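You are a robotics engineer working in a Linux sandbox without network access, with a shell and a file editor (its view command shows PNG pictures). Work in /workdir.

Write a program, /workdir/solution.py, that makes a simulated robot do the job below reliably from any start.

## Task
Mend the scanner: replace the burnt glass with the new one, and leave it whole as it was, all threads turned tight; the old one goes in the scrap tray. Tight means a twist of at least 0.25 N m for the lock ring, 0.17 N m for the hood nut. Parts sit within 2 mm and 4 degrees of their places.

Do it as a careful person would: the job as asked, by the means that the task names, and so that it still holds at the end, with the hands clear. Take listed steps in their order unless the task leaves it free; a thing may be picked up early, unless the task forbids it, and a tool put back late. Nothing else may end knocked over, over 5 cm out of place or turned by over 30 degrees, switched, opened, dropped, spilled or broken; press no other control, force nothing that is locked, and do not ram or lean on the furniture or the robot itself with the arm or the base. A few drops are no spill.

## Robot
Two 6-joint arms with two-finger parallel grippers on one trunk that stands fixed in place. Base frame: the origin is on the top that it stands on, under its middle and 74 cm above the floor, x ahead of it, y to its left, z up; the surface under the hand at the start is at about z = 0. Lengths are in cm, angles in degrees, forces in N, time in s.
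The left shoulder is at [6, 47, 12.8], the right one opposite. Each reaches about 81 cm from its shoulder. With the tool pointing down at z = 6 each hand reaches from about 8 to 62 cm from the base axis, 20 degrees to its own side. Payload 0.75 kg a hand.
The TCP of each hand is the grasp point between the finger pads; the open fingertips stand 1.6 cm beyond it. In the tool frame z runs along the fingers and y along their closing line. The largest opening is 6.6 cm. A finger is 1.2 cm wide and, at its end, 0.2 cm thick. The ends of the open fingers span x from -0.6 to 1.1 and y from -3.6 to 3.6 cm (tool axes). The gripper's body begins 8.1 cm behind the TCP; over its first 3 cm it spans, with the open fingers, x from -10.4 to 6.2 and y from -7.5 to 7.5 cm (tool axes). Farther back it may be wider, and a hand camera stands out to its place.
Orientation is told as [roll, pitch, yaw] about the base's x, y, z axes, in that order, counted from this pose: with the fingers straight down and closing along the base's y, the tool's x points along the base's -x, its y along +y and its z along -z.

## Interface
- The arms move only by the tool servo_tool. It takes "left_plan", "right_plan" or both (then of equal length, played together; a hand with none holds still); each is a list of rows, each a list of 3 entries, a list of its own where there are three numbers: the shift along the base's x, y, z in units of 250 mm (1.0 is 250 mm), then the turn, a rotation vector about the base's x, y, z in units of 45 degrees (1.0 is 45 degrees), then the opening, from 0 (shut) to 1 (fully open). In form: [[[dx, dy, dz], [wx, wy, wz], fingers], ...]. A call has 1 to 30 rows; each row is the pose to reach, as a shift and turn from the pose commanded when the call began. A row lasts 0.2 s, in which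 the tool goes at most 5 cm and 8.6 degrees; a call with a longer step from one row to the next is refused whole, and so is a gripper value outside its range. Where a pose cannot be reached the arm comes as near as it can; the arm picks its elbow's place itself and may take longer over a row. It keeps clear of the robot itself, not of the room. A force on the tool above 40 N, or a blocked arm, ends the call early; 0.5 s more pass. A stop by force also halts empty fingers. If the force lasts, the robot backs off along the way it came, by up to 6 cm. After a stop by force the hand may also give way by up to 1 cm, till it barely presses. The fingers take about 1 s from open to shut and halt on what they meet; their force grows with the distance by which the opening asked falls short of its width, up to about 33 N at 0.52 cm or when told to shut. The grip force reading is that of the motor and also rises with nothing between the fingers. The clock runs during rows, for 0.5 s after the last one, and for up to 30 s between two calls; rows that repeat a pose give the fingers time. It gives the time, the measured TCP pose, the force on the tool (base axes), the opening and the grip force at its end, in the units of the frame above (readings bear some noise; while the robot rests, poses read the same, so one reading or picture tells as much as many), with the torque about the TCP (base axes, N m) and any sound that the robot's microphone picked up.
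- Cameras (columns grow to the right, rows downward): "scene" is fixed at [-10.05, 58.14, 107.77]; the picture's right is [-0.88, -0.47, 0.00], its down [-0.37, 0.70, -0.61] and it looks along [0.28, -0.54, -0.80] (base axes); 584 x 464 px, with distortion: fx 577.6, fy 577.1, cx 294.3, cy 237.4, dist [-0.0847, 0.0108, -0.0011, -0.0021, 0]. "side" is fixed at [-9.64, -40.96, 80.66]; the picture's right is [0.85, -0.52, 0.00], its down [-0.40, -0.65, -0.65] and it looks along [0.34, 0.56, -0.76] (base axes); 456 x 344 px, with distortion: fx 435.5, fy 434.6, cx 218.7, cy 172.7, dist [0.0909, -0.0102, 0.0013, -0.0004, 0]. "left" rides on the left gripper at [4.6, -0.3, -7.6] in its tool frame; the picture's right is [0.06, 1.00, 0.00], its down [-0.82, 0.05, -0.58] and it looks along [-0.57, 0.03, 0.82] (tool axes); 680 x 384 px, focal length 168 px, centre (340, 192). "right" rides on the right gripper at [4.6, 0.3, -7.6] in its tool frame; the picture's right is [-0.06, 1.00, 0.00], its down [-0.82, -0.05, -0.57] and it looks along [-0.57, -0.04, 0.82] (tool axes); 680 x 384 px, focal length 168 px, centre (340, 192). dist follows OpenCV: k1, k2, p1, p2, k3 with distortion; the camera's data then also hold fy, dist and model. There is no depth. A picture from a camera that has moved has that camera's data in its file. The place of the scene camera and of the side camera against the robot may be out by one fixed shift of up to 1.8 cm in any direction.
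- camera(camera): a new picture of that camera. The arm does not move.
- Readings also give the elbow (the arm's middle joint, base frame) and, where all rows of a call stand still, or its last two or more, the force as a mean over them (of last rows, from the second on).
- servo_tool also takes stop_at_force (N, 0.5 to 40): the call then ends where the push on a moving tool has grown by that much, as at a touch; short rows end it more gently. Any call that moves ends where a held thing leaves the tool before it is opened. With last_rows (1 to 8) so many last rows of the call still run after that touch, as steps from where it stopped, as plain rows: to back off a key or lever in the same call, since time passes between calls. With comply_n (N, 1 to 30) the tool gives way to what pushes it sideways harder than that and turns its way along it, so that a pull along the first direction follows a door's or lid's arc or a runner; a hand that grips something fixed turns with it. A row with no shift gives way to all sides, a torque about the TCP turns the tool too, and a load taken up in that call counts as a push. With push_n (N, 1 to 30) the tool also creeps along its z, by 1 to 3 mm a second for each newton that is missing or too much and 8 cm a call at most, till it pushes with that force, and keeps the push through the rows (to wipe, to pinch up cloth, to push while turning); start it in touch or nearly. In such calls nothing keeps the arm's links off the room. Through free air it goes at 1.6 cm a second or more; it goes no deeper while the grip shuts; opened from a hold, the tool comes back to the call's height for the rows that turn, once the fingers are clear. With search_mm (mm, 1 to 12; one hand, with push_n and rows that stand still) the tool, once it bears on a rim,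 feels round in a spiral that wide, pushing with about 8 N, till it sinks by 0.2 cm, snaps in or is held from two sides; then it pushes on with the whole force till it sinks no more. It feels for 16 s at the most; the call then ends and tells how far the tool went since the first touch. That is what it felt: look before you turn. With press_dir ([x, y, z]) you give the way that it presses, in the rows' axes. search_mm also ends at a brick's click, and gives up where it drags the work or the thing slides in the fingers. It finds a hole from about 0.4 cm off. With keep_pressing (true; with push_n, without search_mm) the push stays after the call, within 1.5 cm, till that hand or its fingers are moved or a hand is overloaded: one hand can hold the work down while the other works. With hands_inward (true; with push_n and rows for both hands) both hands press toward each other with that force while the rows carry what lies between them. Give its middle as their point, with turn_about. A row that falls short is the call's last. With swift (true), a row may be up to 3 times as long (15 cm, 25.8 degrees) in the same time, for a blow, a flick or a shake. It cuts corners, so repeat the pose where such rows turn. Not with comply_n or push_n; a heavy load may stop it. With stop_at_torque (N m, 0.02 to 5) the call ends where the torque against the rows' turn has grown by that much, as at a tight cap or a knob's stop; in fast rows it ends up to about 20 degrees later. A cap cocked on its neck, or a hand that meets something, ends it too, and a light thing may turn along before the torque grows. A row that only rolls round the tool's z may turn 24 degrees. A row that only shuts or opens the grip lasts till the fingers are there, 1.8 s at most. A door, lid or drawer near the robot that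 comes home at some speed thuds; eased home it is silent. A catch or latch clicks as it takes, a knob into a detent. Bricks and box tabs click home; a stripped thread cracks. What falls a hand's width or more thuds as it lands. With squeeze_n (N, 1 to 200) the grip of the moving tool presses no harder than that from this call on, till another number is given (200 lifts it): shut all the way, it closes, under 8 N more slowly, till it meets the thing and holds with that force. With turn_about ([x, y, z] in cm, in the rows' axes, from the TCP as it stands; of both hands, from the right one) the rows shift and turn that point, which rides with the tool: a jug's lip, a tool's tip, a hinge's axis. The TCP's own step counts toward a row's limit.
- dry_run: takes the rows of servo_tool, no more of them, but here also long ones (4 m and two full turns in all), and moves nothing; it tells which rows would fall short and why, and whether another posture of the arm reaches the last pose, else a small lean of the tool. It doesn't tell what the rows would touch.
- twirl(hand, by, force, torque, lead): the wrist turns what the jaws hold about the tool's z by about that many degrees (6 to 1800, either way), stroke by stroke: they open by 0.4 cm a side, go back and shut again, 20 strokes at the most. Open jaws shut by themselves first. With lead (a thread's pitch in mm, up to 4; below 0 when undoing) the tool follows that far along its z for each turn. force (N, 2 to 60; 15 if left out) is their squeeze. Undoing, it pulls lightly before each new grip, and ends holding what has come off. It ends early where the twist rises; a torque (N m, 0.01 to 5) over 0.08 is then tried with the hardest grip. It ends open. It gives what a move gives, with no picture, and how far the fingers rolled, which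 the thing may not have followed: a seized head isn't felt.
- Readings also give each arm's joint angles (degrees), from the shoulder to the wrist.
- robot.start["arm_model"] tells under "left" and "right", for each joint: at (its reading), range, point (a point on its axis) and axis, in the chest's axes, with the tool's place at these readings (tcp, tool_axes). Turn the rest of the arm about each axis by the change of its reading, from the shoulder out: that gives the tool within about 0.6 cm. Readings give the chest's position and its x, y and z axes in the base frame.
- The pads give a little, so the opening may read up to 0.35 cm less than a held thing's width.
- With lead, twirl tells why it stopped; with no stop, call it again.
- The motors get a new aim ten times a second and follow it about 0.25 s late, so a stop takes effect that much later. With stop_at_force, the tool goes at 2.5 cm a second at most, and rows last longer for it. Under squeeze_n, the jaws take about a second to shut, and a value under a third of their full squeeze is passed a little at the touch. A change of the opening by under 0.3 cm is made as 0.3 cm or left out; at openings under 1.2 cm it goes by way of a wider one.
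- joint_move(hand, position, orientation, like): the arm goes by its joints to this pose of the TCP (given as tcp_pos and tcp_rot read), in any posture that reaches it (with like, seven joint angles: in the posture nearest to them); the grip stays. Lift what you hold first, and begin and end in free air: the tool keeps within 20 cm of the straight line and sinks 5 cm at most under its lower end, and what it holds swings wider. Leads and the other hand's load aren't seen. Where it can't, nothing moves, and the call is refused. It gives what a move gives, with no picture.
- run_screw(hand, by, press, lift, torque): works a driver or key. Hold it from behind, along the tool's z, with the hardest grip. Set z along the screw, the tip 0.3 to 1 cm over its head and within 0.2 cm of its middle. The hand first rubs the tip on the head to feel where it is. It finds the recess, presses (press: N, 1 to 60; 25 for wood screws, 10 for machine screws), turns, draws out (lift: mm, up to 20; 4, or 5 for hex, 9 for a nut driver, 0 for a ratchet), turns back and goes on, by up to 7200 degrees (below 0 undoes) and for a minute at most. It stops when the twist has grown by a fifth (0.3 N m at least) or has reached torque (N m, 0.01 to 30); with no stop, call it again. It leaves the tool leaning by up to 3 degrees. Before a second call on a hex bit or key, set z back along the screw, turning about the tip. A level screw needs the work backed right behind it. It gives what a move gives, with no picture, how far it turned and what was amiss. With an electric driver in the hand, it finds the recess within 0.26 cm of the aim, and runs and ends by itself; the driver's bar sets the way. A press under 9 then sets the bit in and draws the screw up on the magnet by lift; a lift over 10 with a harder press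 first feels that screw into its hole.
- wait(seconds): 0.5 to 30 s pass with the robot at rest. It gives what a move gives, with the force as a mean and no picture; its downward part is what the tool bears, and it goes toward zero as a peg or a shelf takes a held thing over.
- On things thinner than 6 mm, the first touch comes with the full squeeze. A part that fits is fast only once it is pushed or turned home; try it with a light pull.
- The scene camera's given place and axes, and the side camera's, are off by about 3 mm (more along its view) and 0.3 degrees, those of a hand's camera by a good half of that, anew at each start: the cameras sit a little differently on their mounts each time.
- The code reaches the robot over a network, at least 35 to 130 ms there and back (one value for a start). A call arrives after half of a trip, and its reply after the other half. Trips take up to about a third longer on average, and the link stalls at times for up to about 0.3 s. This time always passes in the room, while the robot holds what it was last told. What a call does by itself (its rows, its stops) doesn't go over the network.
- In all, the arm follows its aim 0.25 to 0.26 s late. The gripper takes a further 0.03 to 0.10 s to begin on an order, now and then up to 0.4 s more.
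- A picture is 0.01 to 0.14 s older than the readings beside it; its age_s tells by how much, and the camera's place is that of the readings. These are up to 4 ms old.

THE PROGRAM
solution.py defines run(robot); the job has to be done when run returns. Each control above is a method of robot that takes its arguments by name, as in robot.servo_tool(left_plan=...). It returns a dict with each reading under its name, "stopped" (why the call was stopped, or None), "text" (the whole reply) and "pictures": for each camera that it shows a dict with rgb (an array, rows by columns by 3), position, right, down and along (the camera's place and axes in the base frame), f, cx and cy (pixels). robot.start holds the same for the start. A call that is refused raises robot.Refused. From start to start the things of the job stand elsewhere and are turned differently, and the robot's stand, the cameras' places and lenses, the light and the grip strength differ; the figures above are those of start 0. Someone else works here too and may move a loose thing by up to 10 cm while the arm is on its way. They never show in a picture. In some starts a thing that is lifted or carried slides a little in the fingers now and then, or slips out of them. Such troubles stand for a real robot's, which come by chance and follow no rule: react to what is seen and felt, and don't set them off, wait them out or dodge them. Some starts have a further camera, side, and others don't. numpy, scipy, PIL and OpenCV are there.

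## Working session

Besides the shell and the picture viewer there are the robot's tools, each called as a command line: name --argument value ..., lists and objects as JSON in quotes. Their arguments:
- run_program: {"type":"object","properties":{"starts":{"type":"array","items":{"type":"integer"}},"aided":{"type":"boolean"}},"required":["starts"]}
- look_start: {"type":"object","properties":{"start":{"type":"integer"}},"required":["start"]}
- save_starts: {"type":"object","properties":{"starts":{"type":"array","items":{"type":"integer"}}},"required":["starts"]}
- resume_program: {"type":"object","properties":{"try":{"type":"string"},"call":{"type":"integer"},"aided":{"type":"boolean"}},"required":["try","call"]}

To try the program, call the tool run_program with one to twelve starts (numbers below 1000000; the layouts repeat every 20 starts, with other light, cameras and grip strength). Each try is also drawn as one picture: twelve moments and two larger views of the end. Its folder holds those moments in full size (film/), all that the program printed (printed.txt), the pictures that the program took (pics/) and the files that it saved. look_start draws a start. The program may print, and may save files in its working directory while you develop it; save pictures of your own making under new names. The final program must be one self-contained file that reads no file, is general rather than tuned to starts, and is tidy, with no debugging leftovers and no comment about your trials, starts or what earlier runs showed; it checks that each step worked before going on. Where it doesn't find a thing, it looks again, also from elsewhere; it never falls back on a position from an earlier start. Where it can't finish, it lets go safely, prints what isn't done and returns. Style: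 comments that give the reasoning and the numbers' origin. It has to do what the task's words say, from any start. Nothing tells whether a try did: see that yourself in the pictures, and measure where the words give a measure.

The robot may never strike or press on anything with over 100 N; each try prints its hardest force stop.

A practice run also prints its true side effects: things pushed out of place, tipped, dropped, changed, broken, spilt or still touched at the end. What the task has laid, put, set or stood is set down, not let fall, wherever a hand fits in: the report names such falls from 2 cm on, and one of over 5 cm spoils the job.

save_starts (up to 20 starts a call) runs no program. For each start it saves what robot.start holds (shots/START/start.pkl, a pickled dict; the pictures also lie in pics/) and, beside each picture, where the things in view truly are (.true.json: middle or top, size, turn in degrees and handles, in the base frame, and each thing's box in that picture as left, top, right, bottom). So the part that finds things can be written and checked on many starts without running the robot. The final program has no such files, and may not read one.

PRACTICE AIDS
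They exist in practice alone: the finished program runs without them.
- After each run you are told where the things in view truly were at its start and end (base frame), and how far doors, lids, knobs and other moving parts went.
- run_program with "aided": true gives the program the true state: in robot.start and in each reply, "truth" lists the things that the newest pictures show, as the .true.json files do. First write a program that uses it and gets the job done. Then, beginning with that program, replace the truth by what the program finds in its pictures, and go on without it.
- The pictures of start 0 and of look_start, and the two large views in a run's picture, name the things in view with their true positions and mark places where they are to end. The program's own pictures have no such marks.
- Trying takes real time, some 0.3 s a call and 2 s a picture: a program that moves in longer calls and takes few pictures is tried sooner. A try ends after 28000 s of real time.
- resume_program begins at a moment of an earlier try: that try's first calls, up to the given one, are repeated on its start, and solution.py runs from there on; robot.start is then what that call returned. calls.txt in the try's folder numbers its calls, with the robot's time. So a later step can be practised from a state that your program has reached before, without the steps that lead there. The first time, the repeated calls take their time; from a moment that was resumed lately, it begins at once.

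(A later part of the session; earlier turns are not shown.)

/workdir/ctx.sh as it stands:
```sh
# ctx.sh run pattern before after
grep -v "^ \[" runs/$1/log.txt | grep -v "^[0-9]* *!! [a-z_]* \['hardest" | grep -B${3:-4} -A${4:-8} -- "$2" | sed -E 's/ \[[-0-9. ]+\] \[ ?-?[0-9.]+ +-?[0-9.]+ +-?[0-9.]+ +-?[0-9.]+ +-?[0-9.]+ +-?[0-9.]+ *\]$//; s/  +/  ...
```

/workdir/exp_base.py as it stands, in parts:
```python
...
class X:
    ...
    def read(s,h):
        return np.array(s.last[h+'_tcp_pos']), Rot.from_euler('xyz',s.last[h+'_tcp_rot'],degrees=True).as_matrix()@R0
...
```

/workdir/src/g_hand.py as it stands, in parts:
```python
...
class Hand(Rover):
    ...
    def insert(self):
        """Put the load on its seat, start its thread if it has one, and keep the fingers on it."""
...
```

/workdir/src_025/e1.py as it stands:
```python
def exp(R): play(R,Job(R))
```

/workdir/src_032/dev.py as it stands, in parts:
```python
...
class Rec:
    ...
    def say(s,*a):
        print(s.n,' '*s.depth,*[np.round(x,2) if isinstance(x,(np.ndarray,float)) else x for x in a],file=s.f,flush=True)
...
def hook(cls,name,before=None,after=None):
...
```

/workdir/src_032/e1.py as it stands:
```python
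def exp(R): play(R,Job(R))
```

```bash
cd /workdir; sed -n 283,396p src/g_hand.py
```

```text
        A PINCHING one comes from any side that the opening allows, and is good for sliding it only."""
        options, yaws, opening = [], self.headings(part, foot, turned), part.opening
        if way == PINCHING:
            opening, points = part.wide, part.shape.points @ turned.T
            yaws = [yaw for yaw in range(0, 360, 15) if np.ptp(points @ spin(yaw)[:, 1]) < opening - 0.6]
        for yaw in yaws:
            along = lean_for(facing(yaw).T @ turned[:, 2])
            if way == SQUARE and tilt_of(turned) < 12:
                # Leaning makes the arm longer, which the tall hood may need.
                leans = [part.grasp[1]] if part.grasp else [0, -10, 10] if part.shape is HOOD else [0]
            elif way == RIGHTING and tilt_of(turned) >= 12:
                leans = LEANS if tilt_of(turned) >= 168 else [np.clip(-along, *LEANS)]
            else:
                leans = [0, -15, 15, -30, 30, -45] if way in (LIFTING, PINCHING) else []
            options += [self.bite(part, foot, turned, yaw, lean) for lean in leans]
        if way == PINCHING:                   # the edge of the pads will do
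            options = [(tcp + spin(yaw_of(axes)) @ [off, 0, 0], axes)
                       for off in (0, -0.5, 0.5) for tcp, axes in options]
        return self.stance(options, self.lift_for(part, foot), opening, part, *self.room.bed(part, foot),
                           least=0.5 if way in (SQUARE, RIGHTING) else 0.15)

    def lift_for(self, part, foot):
        """How far a part has to go straight up: to a centimetre over what it sits in, or well off the table."""
        return max(part.gates[0] + 1.0 - foot[2], 2.0) if self.room.on_seat(part, foot) else 2.3

    def behold(self, part, view, spread, search):
        """Correct a loose part's pose from a view."""
        upright = tilt_of(part.axes) < 3
        tilt = 0.5 if upright and part.foot[2] < 1 else 2.0
        foot, turned, found = self.measure(part, view, part.foot, part.axes, [spread, spread, 0.2, tilt, tilt], search)
        if found < (0.55 if upright else 0.4):            # the pose of a lying part is known less well
            part.lost = part.dropped = True
            raise Trouble(f"the {part.name} is not where it was")
        part.foot, part.axes = foot, turned

    def approach(self, part, pose, opening):
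        """Bring the open fingers round a part, to a pose that is corrected by what the camera sees."""
        (tcp, axes), waist, turned = pose, part.waist(), part.axes
        clear = part.top() - fingertip_height(tcp, axes)  # this much higher, the fingertips are level with its top

        def corrected():
            self.room.things()
            turn = spin(rotvec(part.axes @ turned.T)[2])
            return part.waist() + turn @ (pose[0] - waist), turn @ pose[1]

        self.travel(tcp + (clear + (1.5 if self.room.over_scanner(part.foot) else 3.5)) * UP, axes, opening)
        view = self.see()
        if part.mounted:
            self.room.things()
            if part.shape.shift_in(view, part.foot, part.axes, 8)[1] < 0.25:
                part.mounted, part.lost, part.dropped = False, True, True
                raise Trouble(f"the {part.name} does not show on the scanner")
        else:
            self.behold(part, view, 2.0, 45)
            if length(corrected()[0] - tcp) > 2.0:        # the room round the fingers has to be judged anew
                raise Trouble(f"the {part.name} stands elsewhere than expected")
            tcp, axes = corrected()
            self.move(tcp + (clear + 0.8) * UP, axes, speed=1.5)
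            self.settle(tcp + (clear + 0.8) * UP, axes, within=0.15)
            self.behold(part, self.see(), 0.5, 12)
        tcp, axes = corrected()
        self.move(tcp, axes, speed=1.0)
        self.settle(tcp, axes, height=0.15)

    def pick(self, part, pose):
        """Take a part, undoing its thread if it is on one, and lift it clear."""
        self.approach(part, pose, part.opening)
        if part.tight and self.room.on_thread(part):
            self.unscrew(part)
        else:
            self.grip(0.0, squeeze_n=part.squeeze)
        self.check_width(part)
        tcp, axes = self.pose()
        if part.shape is HOOD and part.mounted:           # it has to go back the way it came
            part.grasp = yaw_of(pose[1]) - yaw_of(part.axes), round(lean_for(pose[1][2]))
        # The pads centre the part and turn its axis across their closing line.
        hold = axes.T @ part.axes
        waist = axes.T @ (part.waist() - tcp)
        hold = aligning(hold[:, 2], hold[:, 2] * [1, 0, 1]) @ hold
        self.tip, self.hold = self.taken = waist * [1, 0, 1] - part.shape.waist * hold[:, 2], hold
        lift, self.held, part.mounted, part.foot = self.lift_for(part, part.foot), part, False, None
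        self.move(tcp + lift * UP, axes, speed=0.8, free=False)
        self.see()

    def drag(self, part, pose):
        """Pinch a part that lies in a tight spot, and slide it 5 cm into the open."""
        self.approach(part, pose, part.wide)
        tcp, axes = self.pose()
        shifts = circle([0, 0, 0.3], 5.0, 12)
        ends = part.middle() + shifts
        cost = self.strain(ends) - np.minimum(self.room.clearance(ends[:, None], part), 8)
        for shift in shifts[np.argsort(cost)][:5]:
            if self.stance([(tcp + shift, axes)], 3.0, part.wide, part, least=0.15):
                self.grip(0.0, squeeze_n=part.squeeze)
                self.move(tcp + shift, axes, speed=1.0)
                part.foot = part.foot + shift
                break
        self.withdraw(part, part.wide)

    def square(self):
        """Whether the load can go on its seat as it is held.  A thread must not wobble as the wrist rolls."""
        if self.held.tight:
            return length(self.tip[:2]) < 0.25 and abs(lean_for(self.hold[:, 2])) < 3.5
        return abs(lean_for(self.hold[:, 2])) < 15

    # Carrying

    def carry(self, foot, turns, lift, *but, least=0.5):
        """The best of some tool axes, and the TCP, to hold the load with its foot at a place; or None."""
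        options = [(foot - axes @ self.tip, axes) for axes in turns]
        return self.stance(options, lift, self.held.opening, *but, least=least)

    def ferry(self, tcp, axes):
        """Carry the load to a pose.  It goes down or up beside the scanner, and is low while it travels and turns."""
```

```bash
cd /workdir; cat src/h_job.py; cat src/a_geom.py
```

```text
# ---------------------------------------------------------------------------------------- The job

class Job:
    """The steps of the leaflet, each tried again when it does not work out."""

    TRIES = 8

    def __init__(self, robot):
        self.robot, self.survey = robot, Survey()
        self.room = Room(robot, self.survey)
        self.hands = [Hand(robot, side, self.room) for side in ("left", "right")]
        # Heights are the scanner's own.  Each grip keeps the fingertips just above what the part
        # sits in, and each opening leaves 0.7 cm or more on either side.  Metal gets the
        # full squeeze (200 sets no limit), glass less, and the rubber seal the least, to stay round.
        self.nuts = [Part("hood nut", NUT, (0, y, 7.2), [7.5], grip=3.3, opening=3.8, squeeze=200,
                          tight=6.6, twist=0.17) for y in (STUD_Y, -STUD_Y)]
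        self.hood = Part("hood", HOOD, (0, 0, 6.2), [9.6, 7.5], grip=6.9, opening=6.0, squeeze=200)
        self.ring = Part("lock ring", RING, (0, 0, 7.4), [9.3, 7.8], grip=2.8, opening=FULL_OPEN, squeeze=200,
                         tight=7.1, twist=0.25)
        self.seal = Part("seal ring", SEAL, (0, 0, 8.3), [8.8], grip=1.85, opening=5.6, squeeze=10)
        self.burnt = Part("burnt glass", BURNT, (0, 0, 7.3), [7.8], grip=2.3, opening=5.2, squeeze=15)
        self.new = Part("new glass", GLASS, (0, 0, 7.3), [7.8], grip=2.3, opening=5.2, squeeze=15, mounted=False)
        self.room.parts = [*self.nuts, self.hood, self.ring, self.seal, self.burnt, self.new]

    # Looking about

    def nearest(self, point):
        """Both hands, the nearer one first; the left one if that makes no odds."""
        return sorted(self.hands, key=lambda hand: length(hand.chain.shoulder - point) - (hand.side == "left"))

    def views(self, near=None):
        """Pictures from ever more places: above the last known one, the fixed cameras, then all round."""
        if near is not None:
            hand = self.nearest(near)[0]
            above = np.r_[near[:2] + 0.15 * (hand.chain.shoulder - near)[:2], 18.0]
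            options = [(above, facing(hand.bearing(near) + turn)) for turn in range(-90, 91, 30)]
            if pose := hand.stance(options, 0.0, FULL_OPEN, least=2.0):
                self.use(hand).travel(*pose, FULL_OPEN)
                yield hand.see()
        self.stand_clear()
        yield from self.room.fixed_views()
        # The hands go lower than the leaflet's top only once its place is known.
        stations = (45, 30, 31), (75, 30, 31), (10, 28, 31), (60, 38, 22), (30, 30, 20), (90, 30, 20)
        for (turn, radius, height), hand in product(stations, self.hands):
            pose = hand.lookout(turn, radius, height)
            if height > 30 or not self.room.leaflet.lost and hand.stance([pose], 0.0, FULL_OPEN, least=3.0):
                self.use(hand).travel(*pose)
                yield hand.see()

    def find(self, *things):
        """Look for those of some things that are lost, until each has matched well."""
        best = {thing: (0.0,) for thing in things if thing.lost}
        if not best:
            return
        for view in self.views(next(iter(best)).foot):
            self.room.note_table(view)
            for thing in [thing for thing in best if thing.lost]:
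                found = self.room.spot(thing, view)
                best[thing] = max(best[thing], found, key=lambda found: found[0])
                if found[0] > thing.sure:
                    self.room.accept(thing, *found[1:])
            if not any(thing.lost for thing in best):
                return
        # What is partly hidden in all views matches less well.
        for thing in [thing for thing in best if thing.lost]:
            if best[thing][0] < 0.7 * thing.sure:
                raise Trouble(f"the {thing.name} is nowhere to be seen")
            self.room.accept(thing, *best[thing][1:])

    def locate(self, part):
        """Make sure that a part's place is known and, after a fall, how it lies."""
        self.find(part)
        if part.dropped:
            hand = next((hand for hand in self.nearest(part.foot) if len(hand.viewpoints(part.middle())) > 1), None)
            if hand is None:
                part.lost = True
                part.decoys.append(part.foot)
                raise Trouble(f"neither hand can get a close look at the {part.name}")
            self.ready(hand).examine(part)
        self.room.things()

    # Sharing the work

    def use(self, hand):
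        """Clear the way for a hand."""
        for other in self.hands:
            if other is not hand:
                other.rest()
        return hand

    def ready(self, hand):
        """Clear the way for a hand, and see that it knows where it is."""
        if not self.use(hand).surveyed:
            hand.take_bearings()
        return hand

    def choose(self, part, hands, ways):
        """The first of some hands that can take a part in the first of some ways, and its pose for that."""
        for way, hand in product(ways, hands):
            if hand.grasp(part, part.foot, part.axes, way):
                self.ready(hand)
                self.room.things()            # taking bearings has refined the scanner's place
                if pose := hand.grasp(part, part.foot, part.axes, way):
                    return hand, pose
        return None, None

    def take(self, part):
        """Pick a part up anyhow, and tell the hand.  One that no grip fits is slid into the open, for another try."""
        hand, pose = self.choose(part, self.nearest(part.foot), (SQUARE, RIGHTING, LIFTING))
        if hand:
            hand.pick(part, pose)
            return hand
        part.dropped = not part.mounted       # it will be looked at afresh
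        if not self.room.bed(part, part.foot):
            hand, pose = self.choose(part, self.nearest(part.foot), [PINCHING])
            if hand:
                hand.drag(part, pose)
        raise Trouble(f"the {part.name} is hard to get at")

    def fetch(self, part, goal, ways=(SQUARE,)):
        """Pick a part up with a hand that can bring it to a goal.

        Where that cannot be done at once, it is first turned up, or passed on by way of the table."""
        takers = [hand for hand in self.nearest(goal[0]) if hand.grasp(part, *goal)]
        if not takers:
            raise Trouble(f"neither hand can bring the {part.name} to its place")
        for _ in range(5):                    # turning it up from its head takes two
            self.locate(part)
            hand, pose = self.choose(part, takers, ways)
            if hand:
                hand.pick(part, pose)
                return hand
            self.take(part).park(takers[0])
        raise Trouble(f"the {part.name} cannot be taken as it lies")

    # The steps.  Each can be begun again from wherever it broke off.

    def prepare(self):
        """Find the things, and where the table is free."""
        room = self.room
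        for hand in self.hands:
            hand.look()
            if hand.pose()[0][2] < 30:        # back from the leaflet, and above it
                bearing, radius, _ = hand.polar(hand.pose()[0])
                hand.move(*hand.lookout(abs(bearing), min(radius, 32.0)))
        self.find(room.scanner, room.leaflet, room.tray, self.new)
        self.stand_clear()
        for view in room.fixed_views():
            room.note_table(view)

    def take_off(self, part):
        """Take a part off the scanner and set it down on the table."""
        self.locate(part)
        if self.room.over_scanner(part.foot, part.shape.radius + 1.0):
            self.take(part).park()
            self.locate(part)

    def discard(self, part):
        """Lay a part in the tray, and see that it lies there."""
        tray = self.room.tray
        self.find(tray)
        self.locate(part)
        if not self.room.in_tray(part.middle()):
            self.fetch(part, (tray.foot + 0.4 * UP, np.eye(3)), (SQUARE, RIGHTING)).discard()
            self.locate(part)
        if not self.room.in_tray(part.middle()):
            raise Trouble(f"the {part.name} is not in the tray")

    def put_on(self, part):
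        """Put a part on its seat, and turn it tight if it has a thread."""
        if part.mounted:                      # its thread has taken, but is not tight yet
            hand, pose = self.choose(part, self.nearest(part.foot), [SQUARE])
            if hand is None:
                raise Trouble(f"neither hand can get at the {part.name}")
            hand.approach(part, pose, part.opening)
        else:
            hand = self.fetch(part, (self.survey.place(part.seat), self.survey.axes))
            hand.insert()
        if part.tight:
            hand.tighten(part)
        else:
            hand.leave_seated()

    def review(self, part):
        """Look into the tray once more, since someone else works here too."""
        view = next(self.views(part.foot))
        if part.shape.shift_in(view, part.foot, part.axes, 20)[1] < 0.4:
            part.lost = part.dropped = self.room.tray.lost = True
        self.discard(part)

    def stand_clear(self):
        for hand in self.hands:
            hand.rest()

    def steps(self):
        """Each step in words, its method and its part."""
        outer = [*self.nuts, self.hood, self.ring, self.seal]
        return ([("find the scanner, the tray and the new glass", self.prepare)]
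                + [(f"take off the {part.name}", self.take_off, part) for part in outer]
                + [("put the burnt glass in the tray", self.discard, self.burnt)]
                + [(f"put on the {part.name}", self.put_on, part) for part in [self.new, *outer[::-1]]]
                + [("see that the burnt glass is still in the tray", self.review, self.burnt),
                   ("take the hands away", self.stand_clear)])

    # Trying again

    def works(self, step, *parts):
        """Whether a step goes through.  A fit that does not converge shows as a ValueError or a cv2.error."""
        try:
            step(*parts)
        except (Trouble, self.robot.Refused, ValueError, cv2.error) as trouble:
            print(f"Setback: {trouble}")
            return False
        return True

    def recover(self):
        """Get both hands empty and clear, setting down what they hold.  Tells whether they are empty."""
        for hand in self.hands:
            for step in [hand.recover] * 4 + [hand.abandon]:
                if self.works(step):
                    break
        return not any(hand.held for hand in self.hands)

    def attempt(self, step, *parts):
        """Whether a step can be done, in a few tries."""
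        for _ in range(self.TRIES):
            if self.works(step, *parts):
                return True
            if not self.recover():
                break
        return False


def run(robot):
    job = Job(robot)
    steps = job.steps()
    while steps and job.attempt(*steps[0][1:]):
        steps.pop(0)
    if steps:
        job.works(job.stand_clear)
        print("Not done: " + "; ".join(step[0] for step in steps))
    else:
        print("The scanner is mended.")
"""Mend the scanner: change its burnt glass and screw it together again.

The steps are those of the leaflet, first backwards and then forwards.  The hood nuts, the hood,
the lock ring and the seal come off and are set down on the table, the burnt glass goes in the
tray, the new one goes in, and the rest goes back on.

The arms' readings are off by millimetres and degrees, while the fits have a millimetre of play.
So all fine work goes by the hand cameras: the scanner's top tells where a hand truly is (Survey),
and a part's outline tells where it stands or how it sits in the fingers (Shape).  Each step checks
its result by sight or by feel and raises Trouble if that is wrong.  The hands then get empty and
clear, a part that has gone astray is looked for, and the step is begun again (Job).

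Lengths are in cm, angles in degrees, forces in N and torques in N m.
"""

from contextlib import suppress
from copy import copy
from itertools import product

import cv2
import numpy as np
from scipy.spatial import ConvexHull
from scipy.spatial.transform import Rotation

# ---------------------------------------------------------------------------------------- Geometry

# The scanner, in its own frame: origin on the table under the lens, y along the
# line of the two studs.  Sizes were measured in hand-camera pictures.
PLATE_X, PLATE_Y, PLATE_Z = 4.53, 8.77, 6.2   # half sizes and height of the black top
PLATE_THICK = 1.0
STUD_Y = 7.0

# The gripper, in the tool frame (from the robot's data sheet).
FULL_OPEN = 6.6
TIP = 1.6                                     # the fingertips stand this far beyond the TCP
DOWN = np.diag([-1.0, 1.0, -1.0])             # tool axes at roll = pitch = yaw = 0

UP = np.array([0.0, 0.0, 1.0])


class Trouble(Exception):
    """A step did not work out."""


def rot(vector):
    """The matrix of a rotation vector."""
    return cv2.Rodrigues(np.radians(np.asarray(vector, float)))[0]


def rotvec(matrix):
    return Rotation.from_matrix(matrix).as_rotvec(degrees=True)


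def spin(yaw):
    return rot([0.0, 0.0, yaw])


def facing(yaw, lean=0.0):
    """Axes of a tool that points down, leaning about its closing line (above 0: camera up)."""
    return spin(yaw) @ DOWN @ rot([0.0, lean, 0.0])


def lean_for(axis):
    """The lean at which an axis, given in the tool frame, points up."""
    return np.degrees(np.arctan2(axis[0], -axis[2]))


def aligning(axis, goal):
    """The least turn that takes one direction to another."""
    normal = np.cross(axis, goal)
    return rot(normal / (length(normal) + 1e-9) * np.degrees(np.arctan2(length(normal), axis @ goal)))


def wrap(angle, period=360.0):
    return (angle + period / 2) % period - period / 2


def tilt_of(axes):
    """The angle between a part's axis and the vertical."""
    return np.degrees(np.arccos(np.clip(axes[2, 2], -1, 1)))


def heading_of(vector):
    return np.degrees(np.arctan2(vector[1], vector[0]))


def yaw_of(axes):
    """Heading of a part or a tool whose y axis is about level."""
    return np.degrees(np.arctan2(-axes[0, 1], axes[1, 1]))


def length(vector):
    return float(np.linalg.norm(vector))


def circle(centre, radius, count=24):
    angle = np.arange(count) * 2 * np.pi / count
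    return np.asarray(centre, float) + radius * np.c_[np.cos(angle), np.sin(angle), 0 * angle]


def box(x, y, z):
    """The corners of a level rectangle, from its half sizes and its height."""
    return np.array([[-x, -y, z], [x, -y, z], [x, y, z], [-x, y, z]], float)


def ramp(value, low, high):
    """0 at `low` and 1 at `high`, with an even slope between them."""
    return np.clip((value - low) / (high - low), 0, 1)


class Chain:
    """Kinematics of one arm, from the model that the robot gives."""

    REAL = [0, 1, 3, 4, 5, 6]                 # the third of the seven readings is no joint

    def __init__(self, model, chest, chest_axes):
        to_base = np.array(chest_axes).T
        self.at = np.array(model["at"])[self.REAL]
        self.limits = np.array(model["range"])[self.REAL]
        self.points = np.array(model["point"])[self.REAL] @ to_base.T + chest
        axes = np.array(model["axis"])[self.REAL] @ to_base.T
        self.axes = axes / np.linalg.norm(axes, axis=1)[:, None]
        self.tcp = to_base @ model["tcp"] + chest
        self.tool = Rotation.from_matrix(to_base @ np.array(model["tool_axes"]).T).as_matrix()
        self.shoulder = self.points[1]

    def forward(self, q):
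        """TCP, tool axes and the Jacobian (cm and degrees per degree) at joint angles q."""
        turn, shift, axes, points = np.eye(3), np.zeros(3), [], []
        for axis, point, angle in zip(self.axes, self.points, q - self.at):
            axes.append(turn @ axis)
            points.append(turn @ point + shift)
            step = rot(axis * angle)
            shift = shift + turn @ (point - step @ point)
            turn = turn @ step
        tcp, axes = turn @ self.tcp + shift, np.array(axes)
        jacobian = np.vstack([np.radians(np.cross(axes, tcp - np.array(points))).T, axes.T])
        return tcp, turn @ self.tool, jacobian

    def elbow(self, q):
        point = self.points[2]
        for k in (1, 0):
            point = self.points[k] + rot(self.axes[k] * (q[k] - self.at[k])) @ (point - self.points[k])
        return point

    def inverse(self, tcp, axes, q):
        """Joint angles near q for a pose, or None where the arm is too short."""
        q = np.array(q, float)
        for _ in range(40):
            now, now_axes, jacobian = self.forward(q)
            error = np.r_[tcp - now, rotvec(axes @ now_axes.T)]
            if np.abs(error).max() < 1e-3:
                return q
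            step = np.linalg.lstsq(jacobian, error, rcond=None)[0]
            q += step * min(1.0, 25.0 / np.abs(step).max())
            q[2] = max(q[2], 3.0)             # never through the stretched elbow
        return None
```

```bash
cd /workdir; ls runs/033_start120; sed -n 545,582p runs/033_start120/calls.txt | cut -c1-420; cat runs/033_start120/printed.txt | head -20; cat src/dev.py; cat src/e11.py; cat build.sh final.sh
```

```text
calls.txt
film
film.png
pics
printed.txt
solution.py
545 949.0 s camera
546 950.0 s servo_tool
547 951.0 s servo_tool
548 952.0 s servo_tool
549 953.0 s servo_tool
550 954.0 s servo_tool
551 955.0 s servo_tool
552 955.1 s camera
553 959.4 s servo_tool
554 961.0 s wait
555 962.4 s servo_tool
556 964.6 s servo_tool
557 971.2 s servo_tool
558 972.2 s servo_tool
559 972.3 s camera
560 976.8 s servo_tool
561 976.9 s camera
562 981.5 s servo_tool
563 981.6 s camera
564 986.2 s servo_tool
565 986.3 s camera
566 991.1 s servo_tool
567 991.2 s camera
568 992.9 s servo_tool
569 994.1 s servo_tool
570 994.2 s camera
571 995.6 s servo_tool
572 996.6 s servo_tool
573 997.6 s servo_tool
574 998.6 s servo_tool
575 1003.6 s servo_tool
Setback: the hood nut is not where it was
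Setback: the hood nut does not come to rest
Setback: stopped in row 17 (left hand): the held thing left the tool; the commanded pose is now the measured one
Setback: row 1 steps farther than a row can; nothing moved
Setback: row 1 steps farther than a row can; nothing moved
Setback: row 1 steps farther than a row can; nothing moved
Setback: row 1 steps farther than a row can; nothing moved
Setback: row 1 steps farther than a row can; nothing moved
Setback: row 1 steps farther than a row can; nothing moved
Setback: row 1 steps farther than a row can; nothing moved
Setback: row 1 steps farther than a row can; nothing moved
Setback: row 1 steps farther than a row can; nothing moved
Setback: row 1 steps farther than a row can; nothing moved
Setback: row 1 steps farther than a row can; nothing moved
Setback: row 1 steps farther than a row can; nothing moved
Setback: row 1 steps farther than a row can; nothing moved
Setback: row 1 steps farther than a row can; nothing moved
Setback: row 1 steps farther than a row can; nothing moved
Setback: row 1 steps farther than a row can; nothing moved
Setback: row 1 steps farther than a row can; nothing moved


import pickle, time, traceback
np.set_printoptions(suppress=True,linewidth=250,precision=2)
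NAMES={'hood':'air hood'}
class Rec:
    """development recorder"""
    def __init__(s,robot):
        s._r=robot;s.start=robot.start;s.Refused=robot.Refused;s.n=0;s.log=[];s.truth=robot.start.get('truth');s.f=open('log.txt','w');s.t=robot.start.get('t',0);s.t0=time.time();s.depth=0
    def say(s,*a):
        print(s.n,' '*s.depth,*[np.round(x,2) if isinstance(x,(np.ndarray,float)) else x for x in a],file=s.f,flush=True)
    def __getattr__(s,name):
        if name.startswith('__'): raise AttributeError(name)
        def f(**k):
            r=getattr(s._r,name)(**k);s.n+=1
            if name=='camera': s.truth=r.get('truth')
            if 't' in r: s.t=r['t']
            ex=[l for l in r['text'].split('\n') if not l.startswith(('left','right','chest','t:','taken','every row'))]
            if ex or 'short' in r['text']: s.say('!!',name,ex or r['text'])
            s.log.append((name,k,{a:b for a,b in r.items() if a not in('text','pictures','truth')}))
            return r
        return f
    def tr(s,part,near):
        c=[t for t in s.truth or [] if 'centre' in t and t['name']==NAMES.get(part.name,part.name)]
        if not c: return ''
        t=min(c,key=lambda t:length(np.array(t['centre'])-near));return f"TRUE {np.array(t['centre'])} tilt {t['tilt']} yaw {t['yaw']}"
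def keep(R,a,v,tag,**k):
    cv2.imwrite(f'p{R.n:04d}_{tag}.png',v.rgb[...,::-1].astype(np.uint8))
    pickle.dump(dict(hand=a.side,q=a.q,mount=a.mount,width=a.width,state=a.survey.state,cov=a.survey.cov,position=v.position,axes=v.axes,truth=R.truth,chain=a.chain.__dict__,**k),open(f'p{R.n:04d}_{tag}.pkl','wb'))
def hook(cls,name,before=None,after=None):
    f=getattr(cls,name)
    def g(s,*a,**k):
        R=s.robot
        if before: before(R,s,*a,**k)
        R.depth+=1
        try: r=f(s,*a,**k)
        finally: R.depth-=1
        if after: after(R,s,r,*a,**k)
        return r
    setattr(cls,name,g)
def brief(a):
    p,ax=a.pose();return f"{a.side[0]} {p} {Rotation.from_matrix(ax@DOWN).as_euler('xyz',degrees=True).round(1)} F {a.force} T {a.torque[2]} w {a.width}"
def rel(a,p):
    return (p-a.survey.place([0,0,0]))@a.survey.axes
def seen(R,a,r,*_,**k):
    if a.held:
        p,A=a.pose();mid=a.foot()+A@a.hold[:,2]*a.held.shape.height/2
        R.say('see',a.edges,'tip',a.tip,'hold',rotvec(a.hold@spin(-yaw_of(a.hold@DOWN.T@DOWN))@DOWN) if 0 else a.hold[:2,2]*57.3,'mid',mid,'rel',rel(a,mid),R.tr(a.held,mid))
    else: R.say('see',a.edges,brief(a),a.survey.state[:3],a.survey.offsets(a.side))
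    keep(R,a,r,(a.held.name.replace(' ','') if a.held else 'see'),held=a.held and (a.held.name,a.tip,a.hold))
def checkpoint(R,job,k):
    rs=[job,job.room,*job.hands]
    for o in rs: o.robot=None
    class P(pickle.Pickler):
        def persistent_id(s,o): return next((n for n in('NUT','GLASS','BURNT','SEAL','RING','HOOD') if o is globals()[n]),None)
    def flat(o): return o
    with open(f'ck{R.n+R.base:04d}_{k}.pkl','wb') as f:
        import copyreg
        P(f).dump(dict(survey=job.survey.__dict__,green=job.room.green,things=[{a:b for a,b in t.__dict__.items() if a in('foot','axes','lost','mounted','place','grasp','dropped','decoys')} for t in (job.room.scanner,job.room.tray,job.room.leaflet,*job.room.parts)],
            hands=[{a:(job.room.parts.index(b) if a=='held' and b else b) for a,b in h.__dict__.items() if a not in('robot','room','survey','chain')} for h in job.hands],chains=[h.chain.__dict__ for h in job.hands],start={a:b for a,b in R.start0.items() if a!='truth'} if k==0 else None))
    for o in rs: o.robot=R
def restore(R,f):
    import glob,os
    d=pickle.load(open(f,'rb'));live=R.start;R.start=R.start0=pickle.load(open(glob.glob(os.path.dirname(f)+'/ck*_0.pkl')[0],'rb'))['start'];job=Job(R);job.survey.__dict__.update(d['survey']);job.room.green=d['green']
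    for t,s in zip((job.room.scanner,job.room.tray,job.room.leaflet,*job.room.parts),d['things']): t.__dict__.update(s)
    if isinstance(job.hood.grasp,np.ndarray): job.hood.grasp=(yaw_of(job.hood.grasp),round(lean_for(job.hood.grasp[2])))
    for h,s in zip(job.hands,d['hands']):
        h.__dict__.update(s)
        if h.held is not None: h.held=job.room.parts[h.held]
    return job
def hooks():
    tag=lambda n:(lambda R,s,*a,**k:R.say(n,getattr(s,'side','')[:1],*[getattr(x,'name',x) for x in a if not isinstance(x,(Hand,tuple))],f't={R.t} real={time.time()-R.t0:.0f}'))
    for n in('pick','park','discard','insert','take_bearings','tighten','start_thread','recover','set_down','examine','drag'): hook(Hand,n,tag(n))
    hook(Hand,'see',after=seen)
    def rec(R,job):
        if R.start.get('truth'):
            time.sleep(1.5);R.camera(camera='scene');v=R.camera(camera='scene')['pictures']['scene'];cv2.imwrite(f'p{R.n:04d}_scene.png',v['rgb'][...,::-1])
            R.say('TRUTH',[(t['name'],t['centre'],t['tilt']) for t in R.truth if 'centre' in t])
    hook(Job,'recover',rec)
    hook(Hand,'behold',after=lambda R,a,r,p,*_:R.say('behold',p.foot,round(tilt_of(p.axes),1),round(yaw_of(p.axes),1),'rel',rel(a,p.foot),R.tr(p,p.foot)))
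    hook(Hand,'examine',after=lambda R,a,r,p,*_:R.say('examined',p.foot+p.axes[:,2]*p.shape.height/2,p.axes[:,2],round(tilt_of(p.axes),1),round(yaw_of(p.axes),1),R.tr(p,p.foot)))
    hook(Hand,'travel',after=lambda R,a,r,*_:R.say('travel',brief(a)))
    hook(Hand,'grip',after=lambda R,a,r,o,**k:R.say('grip',o,brief(a)))
    hook(Hand,'turn',after=lambda R,a,r,p,ang,**k:R.say('turn',round(ang),r,'roll',a.roll,'tw',a.twist(p),brief(a)))
    hook(Hand,'comes_off',after=lambda R,a,r:R.say('pull',r,brief(a)))
    hook(Hand,'lower',after=lambda R,a,r,*_:R.say('lower',r,a.foot(),'rel',rel(a,a.foot()),a.force))
    def sett(R,a,r,p,ax,tip=np.zeros(3),**k):
        t,A=a.pose();e=t+A@tip-p
        if length(e[:2])>.12 or abs(e[2])>.26: R.say('settle off',e)
    hook(Hand,'settle',after=sett)
    def spot(R,room,r,t,v):
        R.say('spot',t.name,round(r[0],2),r[1],round(yaw_of(r[2])),R.tr(t,r[1]))
    hook(Room,'spot',after=spot)
    w=Job.works
    def works(job,step,*a):
        def f(*a):
            try: step(*a)
            except (ValueError,cv2.error): job.robot.say(traceback.format_exc());raise
        return w(job,f,*a)
    Job.works=works
    sh=Shape.shift_in
    def sh2(s,*a):
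        r=sh(s,*a)
        if a[-1] in(8,20): REC.say('   shift_in',r[0],round(r[1],2))
        return r
    Shape.shift_in=sh2
    fit=Shape.fit
    def fit2(s,*a,**k):
        r=fit(s,*a,**k)
        if r[2]<.6 and not getattr(REC,'quiet',0): REC.say('   weak fit',round(r[2],2))
        return r
    Shape.fit=fit2
    if hasattr(Shape,'identify'):
        idf=Shape.identify
        def id2(s,*a):
            REC.quiet=1;t=time.time();r=idf(s,*a);REC.quiet=0;REC.say('   identify',round(r[0],2),round(time.time()-t,1));return r
        Shape.identify=id2
def play(R,job,first=0,last=99):
    steps=job.steps()[first:last]
    for k,s in enumerate(steps,first):
        if k==0 or R.log and R.log[-1][0]!='dry_run': checkpoint(R,job,k)
        R.say('=====',k,s[0],f't={R.t} real={time.time()-R.t0:.0f}')
        if not job.attempt(*s[1:]):
            print('STOPPED',s[0]);job.works(job.stand_clear);return
    R.say('DONE',f't={R.t} real={time.time()-R.t0:.0f}')
def run(robot):
    global REC,print
    R=REC=Rec(robot);R.base=0;R.start0=R.start;hooks();import builtins
    def print(*a,**k):
        builtins.print(*a,**k)
        if 'file' not in k: R.say('PRINT',*a)
    try: exp(R)
    finally: pickle.dump(R.log,open('log.pkl','wb'))
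def exp(R):
    print({k:v for k,v in R.start.items() if k.startswith('left') or k in('t','stopped','text')})
    r=R.camera(camera='left');cv2.imwrite('l.png',r['pictures']['left']['rgb'][...,::-1])
    r=R.camera(camera='scene');cv2.imwrite('s.png',r['pictures']['scene']['rgb'][...,::-1]);print(r['truth'])
cd /workdir; cat src/[a-z]_*.py src/dev.py src/$1 > solution.py; python3 -c "import solution"
cd /workdir; cat src/[a-z]_*.py > solution.py; python3 -c "import solution"; wc solution.py
```

resume_program --try "033_start120" --call 552 --aided true

```text
start 120: the program ran to its end; ended at 955 s after 2 calls; force stops 0; side effects: ln nut0 is still touched; picture: runs/035_start120/film.png
truly, at the start (base frame, cm): new glass middle [37.8, 1.2, 0.8], turned -105.0 degrees; seal ring middle [24.5, 5.0, 8.8], turned -90.0 degrees; air hood middle [24.5, 5.0, 9.4], turned -90.0 degrees; lock ring middle [24.5, 5.0, 8.3], turned -90.0 degrees; hood nut middle [24.5, 12.0, 8.0], turned -90.0 degrees; hood nut middle [24.5, -2.0, 8.0], turned -90.0 degrees; burnt glass middle [24.5, 5.0, 8.0], turned -90.0 degrees; scrap tray top [23.7, -16.5, 0.4], turned -131.0 degrees; scrap tray middle [23.7, -16.5, 1.3], turned -131.0 degrees; leaflet middle [54.2, -3.1, 13.3], turned -93.0 degrees
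truly, at the end (base frame, cm): new glass middle [24.6, 5.0, 8.0], turned -90.0 degrees; seal ring middle [24.6, 5.0, 8.8], turned -91.0 degrees; air hood middle [24.4, 5.1, 9.4], turned -90.0 degrees; lock ring middle [24.5, 5.0, 8.3], turned 176.0 degrees; hood nut middle [24.5, 12.0, 8.6], turned -168.0 degrees; hood nut middle [24.5, -2.0, 8.0], turned 134.0 degrees; burnt glass middle [23.7, -16.8, 1.2], turned -75.0 degrees; scrap tray top [23.7, -16.5, 0.4], turned -131.0 degrees; scrap tray middle [23.7, -16.5, 1.3], turned -131.0 degrees; leaflet middle [54.2, -3.1, 13.3], turned -93.0 degrees
{'stopped': None, 'text': 'taken', 't': 955.1, 'left_tcp_pos': [24.79, 12.62, 10.69], 'left_tcp_rot': [-0.7, 2.4, -47.3], 'left_wrist_force': [0.4, 0.6, 11.4], 'left_wrist_torque': [0.29, -0.16, -0.01], 'left_gripper_width': 2.25, 'left_gripper_force': 33.1, 'left_joint angles': [60.7, 11.4, 0.0, 98.8, 1.3, 71.9, 13.0], 'left_elbow': [11.79, 36.7, 41.0]}
[{'name': 'new glass', 'centre': [24.6, 5.0, 8.0], 'size': [3.6, 3.6, 1.5], 'yaw': -90.0, 'tilt': 0, 'foot_top_z': [7.3, 8.8]}, {'name': 'seal ring', 'centre': [24.6, 5.0, 8.8], 'size': [4.2, 4.2, 1.0], 'yaw': -91.0, 'tilt': 0, 'foot_top_z': [8.3, 9.3]}, {'name': 'air hood', 'centre': [24.4, 5.1, 9.4], 'size': [16.4, 6.5, 6.4], 'yaw': -90.0, 'tilt': 0, 'foot_top_z': [6.2, 12.6]}, {'name': 'lock ring', 'centre': [24.5, 5.0, 8.3], 'size': [5.4, 5.4, 2.5], 'yaw': 176.0, 'tilt': 0, 'foot_top_z': [7.1, 9.6]}, {'name': 'hood nut', 'centre': [24.5, 12.0, 8.6], 'size': [2.4, 2.4, 2.8], 'yaw': -168.0, 'tilt': 0, 'foot_top_z': [7.2, 10.0]}, {'name': 'hood nut', 'centre': [24.5, -2.0, 8.0], 'size': [2.4, 2.4, 2.8], 'yaw': 134.0, 'tilt': 0, 'foot_top_z': [6.6, 9.4]}, {'name': 'burnt glass', 'centre': [23.7, -16.8, 1.2], 'size': [3.6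, 3.6, 1.5], 'yaw': -75.0, 'tilt': 0, 'foot_top_z': [0.4, 1.9]}, {'name': 'scrap tray', 'top': [23.7, -16.5, 0.4], 'size': [12.4, 9.4], 'yaw': -131.0}, {'name': 'scrap tray', 'centre': [23.7, -16.5, 1.3], 'size': [13.0, 10.0, 2.6], 'yaw': -131.0, 'tilt': 0, 'foot_top_z': [0.0, 2.6]}, {'name': 'leaflet', 'centre': [54.2, -3.1, 13.3], 'size': [42.0, 19.3, 26.5], 'yaw': -93.0, 'tilt': 0, 'foot_top_z': [0.0, 26.5]}]
```

resume_program --try "033_start120" --call 553 --aided true

```text
start 120: the program ran to its end; ended at 960 s after 2 calls; force stops 0; side effects: ln nut0 is still touched; picture: runs/036_start120/film.png
truly, at the start (base frame, cm): new glass middle [37.8, 1.2, 0.8], turned -105.0 degrees; seal ring middle [24.5, 5.0, 8.8], turned -90.0 degrees; air hood middle [24.5, 5.0, 9.4], turned -90.0 degrees; lock ring middle [24.5, 5.0, 8.3], turned -90.0 degrees; hood nut middle [24.5, 12.0, 8.0], turned -90.0 degrees; hood nut middle [24.5, -2.0, 8.0], turned -90.0 degrees; burnt glass middle [24.5, 5.0, 8.0], turned -90.0 degrees; scrap tray top [23.7, -16.5, 0.4], turned -131.0 degrees; scrap tray middle [23.7, -16.5, 1.3], turned -131.0 degrees; leaflet middle [54.2, -3.1, 13.3], turned -93.0 degrees
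truly, at the end (base frame, cm): air hood middle [24.4, 5.1, 9.4], turned -90.0 degrees; lock ring middle [24.5, 5.0, 8.3], turned 176.0 degrees; hood nut middle [24.5, 12.0, 8.6], turned 53.0 degrees; hood nut middle [24.5, -2.0, 8.0], turned 134.0 degrees; burnt glass middle [23.7, -16.8, 1.2], turned -75.0 degrees; scrap tray top [23.7, -16.5, 0.4], turned -131.0 degrees; scrap tray middle [23.7, -16.5, 1.3], turned -131.0 degrees; leaflet middle [54.2, -3.1, 13.3], turned -93.0 degrees
{'stopped': 'stopped in row 17 (left hand): the held thing left the tool; the commanded pose is now the measured one', 'text': "t: 959.4\nleft_tcp_pos: [26.65, 13.03, 10.85]\nleft_tcp_rot: [-26.7, 7.7, -176.4]\nleft_wrist_force: [1.0, -1.0, 3.0]\nleft_wrist_torque: [0.02, 0.01, -0.02]\nleft_gripper_width: 0.0\nleft_gripper_force: 23.2\nleft_joint angles: [66.4, 25.6, 0.0, 81.4, -15.5, 96.1, -106.7]\nleft_elbow: [13.29, 30.19, 37.31]\nright_tcp_pos: [33.57, -42.35, 31.88]\nright_tcp_rot: [-0.3, -1.9, 9.9]\nright_wrist_force: [0.0, 0.3, -0.7]\nright_wrist_torque: [0.01, 0.05, 0.03]\nright_gripper_width: 3.84\nright_gripper_force: 0.0\nright_joint angles: [9.8, -14.0, 0.0, 87.5, -0.3, 104.6, -0.2]\nright_elbow: [4.6, -47.19, 43.42]\nleft joints allow a turn about the tool's z of: [60.0, -280.0]\nchest position: [-0.01, -0.01, 12.8]\nchest axes: [[1.0, 0.0, 0.0], [0.0, 1.0, 0.0], [0.0, 0.0, 1.0]]\nstopped in row 17 (left hand): the held thing left the tool; the commanded pose is now the measured one", 't': 959.4, 'left_tcp_pos': [26.65, 13.03, 10.85], 'left_tcp_rot': [-26.7, 7.7, -176.4], 'left_wrist_force': [1.0, -1.0, 3.0], 'left_wrist_torque': [0.02, 0.01, -0.02], 'left_gripper_width': 0.0, 'left_gripper_force': 23.2, 'left_joint angles': [66.4, 25.6, 0.0, 81.4, -15.5, 96.1, -106.7],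 'left_elbow': [13.29, 30.19, 37.31], "left joints allow a turn about the tool's z of": [60.0, -280.0]}
[{'name': 'air hood', 'centre': [24.4, 5.1, 9.4], 'size': [16.4, 6.5, 6.4], 'yaw': -90.0, 'tilt': 0, 'foot_top_z': [6.2, 12.6]}, {'name': 'lock ring', 'centre': [24.5, 5.0, 8.3], 'size': [5.4, 5.4, 2.5], 'yaw': 176.0, 'tilt': 0, 'foot_top_z': [7.1, 9.6]}, {'name': 'hood nut', 'centre': [24.5, 12.0, 8.6], 'size': [2.4, 2.4, 2.8], 'yaw': 53.0, 'tilt': 0, 'foot_top_z': [7.2, 10.0]}, {'name': 'hood nut', 'centre': [24.5, -2.0, 8.0], 'size': [2.4, 2.4, 2.8], 'yaw': 134.0, 'tilt': 0, 'foot_top_z': [6.6, 9.4]}, {'name': 'burnt glass', 'centre': [23.7, -16.8, 1.2], 'size': [3.6, 3.6, 1.5], 'yaw': -75.0, 'tilt': 0, 'foot_top_z': [0.4, 1.9]}, {'name': 'scrap tray', 'top': [23.7, -16.5, 0.4], 'size': [12.4, 9.4], 'yaw': -131.0}, {'name': 'scrap tray', 'centre': [23.7, -16.5, 1.3], 'size': [13.0, 10.0, 2.6], 'yaw': -131.0, 'tilt': 0, 'foot_top_z': [0.0, 2.6]}, {'name': 'leaflet', 'centre': [54.2, -3.1, 13.3], 'size': [42.0, 19.3, 26.5], 'yaw': -93.0, 'tilt': 0, 'foot_top_z': [0.0, 26.5]}]
```

resume_program --try "033_start120" --call 574 --aided true

```text
start 120: the program ran to its end; ended at 999 s after 2 calls; force stops 0; side effects: none; picture: runs/037_start120/film.png
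truly, at the start (base frame, cm): new glass middle [37.8, 1.2, 0.8], turned -105.0 degrees; seal ring middle [24.5, 5.0, 8.8], turned -90.0 degrees; air hood middle [24.5, 5.0, 9.4], turned -90.0 degrees; lock ring middle [24.5, 5.0, 8.3], turned -90.0 degrees; hood nut middle [24.5, 12.0, 8.0], turned -90.0 degrees; hood nut middle [24.5, -2.0, 8.0], turned -90.0 degrees; burnt glass middle [24.5, 5.0, 8.0], turned -90.0 degrees; scrap tray top [23.7, -16.5, 0.4], turned -131.0 degrees; scrap tray middle [23.7, -16.5, 1.3], turned -131.0 degrees; leaflet middle [54.2, -3.1, 13.3], turned -93.0 degrees
truly, at the end (base frame, cm): new glass middle [24.6, 5.0, 8.0], turned -90.0 degrees; seal ring middle [24.6, 5.0, 8.8], turned -91.0 degrees; air hood middle [24.4, 5.1, 9.4], turned -90.0 degrees; lock ring middle [24.5, 5.0, 8.3], turned 176.0 degrees; hood nut middle [24.5, 12.0, 8.6], turned 50.0 degrees; hood nut middle [24.5, -2.0, 8.0], turned 134.0 degrees; burnt glass middle [23.7, -16.8, 1.2], turned -75.0 degrees; scrap tray top [23.7, -16.5, 0.4], turned -131.0 degrees; scrap tray middle [23.7, -16.5, 1.3], turned -131.0 degrees; leaflet middle [54.2, -3.1, 13.3], turned -93.0 degrees
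{'stopped': None, 'text': "t: 998.5\nleft_tcp_pos: [24.85, 12.55, 10.8]\nleft_tcp_rot: [0.1, 2.5, -50.0]\nleft_wrist_force: [1.5, -2.7, 0.3]\nleft_wrist_torque: [0.07, 0.0, 0.03]\nleft_gripper_width: 3.81\nleft_gripper_force: 0.1\nleft_joint angles: [61.1, 11.7, 0.0, 98.2, 0.4, 72.6, 11.0]\nleft_elbow: [11.79, 36.59, 41.01]\nright_tcp_pos: [33.57, -42.35, 31.89]\nright_tcp_rot: [-0.4, -2.0, 9.9]\nright_wrist_force: [-0.1, 0.4, -0.9]\nright_wrist_torque: [0.0, 0.02, 0.02]\nright_gripper_width: 3.84\nright_gripper_force: 0.0\nright_joint angles: [9.8, -14.0, 0.0, 87.5, -0.4, 104.5, -0.2]\nright_elbow: [4.5, -47.29, 43.42]\nleft joints allow a turn about the tool's z of: [180.0, -160.0]\nchest position: [-0.01, -0.01, 12.8]\nchest axes: [[1.0, 0.0, 0.0], [0.0, 1.0, 0.0], [0.0, 0.0, 1.0]]", 't': 998.5, 'left_tcp_pos': [24.85, 12.55, 10.8], 'left_tcp_rot': [0.1, 2.5, -50.0], 'left_wrist_force': [1.5, -2.7, 0.3], 'left_wrist_torque': [0.07, 0.0, 0.03], 'left_gripper_width': 3.81, 'left_gripper_force': 0.1, 'left_joint angles': [61.1, 11.7, 0.0, 98.2, 0.4, 72.6, 11.0], 'left_elbow': [11.79, 36.59, 41.01], "left joints allow a turn about the tool's z of": [180.0, -160.0]}
[{'name': 'new glass', 'centre': [24.6, 5.0, 8.0], 'size': [3.6, 3.6, 1.5], 'yaw': -90.0, 'tilt': 0, 'foot_top_z': [7.3, 8.8]}, {'name': 'seal ring', 'centre': [24.6, 5.0, 8.8], 'size': [4.2, 4.2, 1.0], 'yaw': -91.0, 'tilt': 0, 'foot_top_z': [8.3, 9.3]}, {'name': 'air hood', 'centre': [24.4, 5.1, 9.4], 'size': [16.4, 6.5, 6.4], 'yaw': -90.0, 'tilt': 0, 'foot_top_z': [6.2, 12.6]}, {'name': 'lock ring', 'centre': [24.5, 5.0, 8.3], 'size': [5.4, 5.4, 2.5], 'yaw': 176.0, 'tilt': 0, 'foot_top_z': [7.1, 9.6]}, {'name': 'hood nut', 'centre': [24.5, 12.0, 8.6], 'size': [2.4, 2.4, 2.8], 'yaw': 50.0, 'tilt': 0, 'foot_top_z':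 [7.2, 10.0]}, {'name': 'hood nut', 'centre': [24.5, -2.0, 8.0], 'size': [2.4, 2.4, 2.8], 'yaw': 134.0, 'tilt': 0, 'foot_top_z': [6.6, 9.4]}, {'name': 'burnt glass', 'centre': [23.7, -16.8, 1.2], 'size': [3.6, 3.6, 1.5], 'yaw': -75.0, 'tilt': 0, 'foot_top_z': [0.4, 1.9]}, {'name': 'scrap tray', 'top': [23.7, -16.5, 0.4], 'size': [12.4, 9.4], 'yaw': -131.0}, {'name': 'scrap tray', 'centre': [23.7, -16.5, 1.3], 'size': [13.0, 10.0, 2.6], 'yaw': -131.0, 'tilt': 0, 'foot_top_z': [0.0, 2.6]}, {'name': 'leaflet', 'centre': [54.2, -3.1, 13.3], 'size': [42.0, 19.3, 26.5], 'yaw': -93.0, 'tilt': 0, 'foot_top_z': [0.0, 26.5]}]
```

```bash
cd /workdir; python3 - <<'E'
import sys; sys.path.insert(0,'tmp')
s=open('src/dev.py').read()
s=s.replace("""    hook(Hand,'settle',after=sett)
""","""    hook(Hand,'settle',after=sett)
    def sagw(R,a,r,*_,**k):
        if np.abs(a.sag).max()>3: R.say('SAG',a.side,a.sag,'q',a.q)
    hook(Hand,'follow',after=sagw)
""")
open('src/dev.py','w').write(s)
E
./build.sh e1.py; grep -l "short" runs/0[23]*/log.txt | head -30; grep -h "!!" runs/0[23]*/log.txt | grep -v dry_run | sed 's/^[0-9]* *//' | sed 's/[0-9.]\+/N/g' | cut -c1-230 | sort | uniq -c | sort -rn | head -30
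```

```text
runs/022_start9/log.txt
runs/023_start9/log.txt
runs/024_start9/log.txt
runs/025_start10/log.txt
runs/025_start28/log.txt
runs/025_start30/log.txt
runs/025_start5/log.txt
runs/025_start8/log.txt
runs/027_start3/log.txt
runs/027_start33/log.txt
runs/027_start61/log.txt
runs/027_start62/log.txt
runs/027_start67/log.txt
runs/027_start69/log.txt
runs/027_start71/log.txt
runs/027_start72/log.txt
runs/027_start8/log.txt
runs/029_start61/log.txt
runs/030_start65/log.txt
runs/030_start68/log.txt
runs/030_start70/log.txt
runs/030_start79/log.txt
runs/031_start79/log.txt
runs/032_start82/log.txt
runs/032_start85/log.txt
runs/032_start87/log.txt
runs/032_start88/log.txt
runs/032_start89/log.txt
runs/032_start90/log.txt
runs/032_start91/log.txt
   1448 !! servo_tool ['head pan, tilt: [-N, N]']
    101 !! servo_tool ['stopped in row N (left hand): the torque grew by the amount asked; the commanded pose is now the measured one']
     27 !! servo_tool ['stopped in row N (right hand): the torque grew by the amount asked; the commanded pose is now the measured one']
     12 !! servo_tool ['stopped in row N (left hand): the held thing left the tool; the commanded pose is now the measured one']
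      5 !! servo_tool ['head pan, tilt: [-N, N]', 'stopped in row N (left hand): the torque grew by the amount asked; the commanded pose is now the measured one']
      4 !! servo_tool ['head pan, tilt: [-N, N]', 'stopped in row N (right hand): the torque grew by the amount asked; the commanded pose is now the measured one']
      3 !! servo_tool ["stopped in row N (left hand): the force on the tool changed by as much as was asked; the commanded pose now lies on the row's line, as far along as the tool got"]
      2 !! servo_tool ['the left tool went since the first touch: [N, -N, -N]']
      2 !! servo_tool ['the left tool went since the first touch: [-N, N, -N]', 'stopped in row N (left hand): it sank and bears again, or is held from two sides; the commanded pose is now the measured one']
      2 !! servo_tool ['stopped in row N (right hand): the held thing left the tool; the commanded pose is now the measured one']
      1 !! wait ['head pan, tilt: [-N, N]']
      1 !! servo_tool t: N
      1 !! servo_tool ['the left tool went since the first touch: [N, -N, -N]', 'stopped in row N (left hand): it sank and bears again, or is held from two sides; the commanded pose is now the measured one']
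      1 !! servo_tool ['the left tool went since the first touch: [-N, N, -N]']
      1 !! servo_tool ['heard: thud, thud', 'stopped in row N (right hand): the held thing left the tool; the commanded pose is now the measured one']
      1 !! servo_tool ['heard: thud', 'stopped in row N (right hand): the held thing left the tool; the commanded pose is now the measured one']
      1 !! servo_tool ['heard: thud', 'stopped in row N (left hand): the held thing left the tool; the commanded pose is now the measured one']
```

run_program --starts '[120]'

```text
start 120: the program ran to its end; ended at 1004 s after 558 calls; force stops 0; side effects: none; picture: runs/038_start120/film.png
truly, at the start (base frame, cm): new glass middle [37.8, 1.2, 0.8], turned -105.0 degrees; seal ring middle [24.5, 5.0, 8.8], turned -90.0 degrees; air hood middle [24.5, 5.0, 9.4], turned -90.0 degrees; lock ring middle [24.5, 5.0, 8.3], turned -90.0 degrees; hood nut middle [24.5, 12.0, 8.0], turned -90.0 degrees; hood nut middle [24.5, -2.0, 8.0], turned -90.0 degrees; burnt glass middle [24.5, 5.0, 8.0], turned -90.0 degrees; scrap tray top [23.7, -16.5, 0.4], turned -131.0 degrees; scrap tray middle [23.7, -16.5, 1.3], turned -131.0 degrees; leaflet middle [54.2, -3.1, 13.3], turned -93.0 degrees
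truly, at the end (base frame, cm): new glass middle [24.5, 5.0, 8.0], turned -90.0 degrees; seal ring middle [24.5, 5.1, 8.8], turned -91.0 degrees; air hood middle [24.5, 5.1, 9.4], turned -90.0 degrees; lock ring middle [24.5, 5.0, 8.3], turned 177.0 degrees; hood nut middle [24.5, 12.0, 8.0], turned -39.0 degrees; hood nut middle [24.5, -2.0, 8.0], turned 98.0 degrees; burnt glass middle [23.9, -16.4, 1.2], turned -75.0 degrees; scrap tray top [23.7, -16.5, 0.4], turned -131.0 degrees; scrap tray middle [23.7, -16.5, 1.3], turned -131.0 degrees
```

```bash
cd /workdir; cat runs/038_start120/printed.txt; grep -n "SAG\|PRINT\|=====\|!!" runs/038_start120/log.txt | grep -v "head pan" | cut -c1-220 | head -70
```

```text
1:0  ===== 0 find the scanner, the tray and the new glass t=0.0 real=0
8:9  ===== 1 take off the hood nut t=14.2 real=11
54:74  ===== 2 take off the hood nut t=131.0 real=91
106:160  ===== 3 take off the hood t=284.8 real=192
122:181  ===== 4 take off the lock ring t=319.1 real=215
152:223  ===== 5 take off the seal ring t=402.2 real=280
167:242  ===== 6 put the burnt glass in the tray t=434.7 real=302
188:272  ===== 7 put on the new glass t=479.9 real=331
209:300  ===== 8 put on the seal ring t=518.5 real=358
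228:322  ===== 9 put on the lock ring t=546.7 real=382
262:374    !! servo_tool ['stopped in row 7 (left hand): the torque grew by the amount asked; the commanded pose is now the measured one']
270:381  ===== 10 put on the hood t=654.0 real=480
293:420  ===== 11 put on the hood nut t=697.8 real=514
338:483    !! servo_tool ['stopped in row 5 (right hand): the torque grew by the amount asked; the commanded pose is now the measured one']
344:488  ===== 12 put on the hood nut t=845.6 real=623
387:549    !! servo_tool ['stopped in row 24 (left hand): the torque grew by the amount asked; the commanded pose is now the measured one']
392:553  ===== 13 see that the burnt glass is still in the tray t=987.3 real=725
397:557  ===== 14 take the hands away t=1000.0 real=731
```

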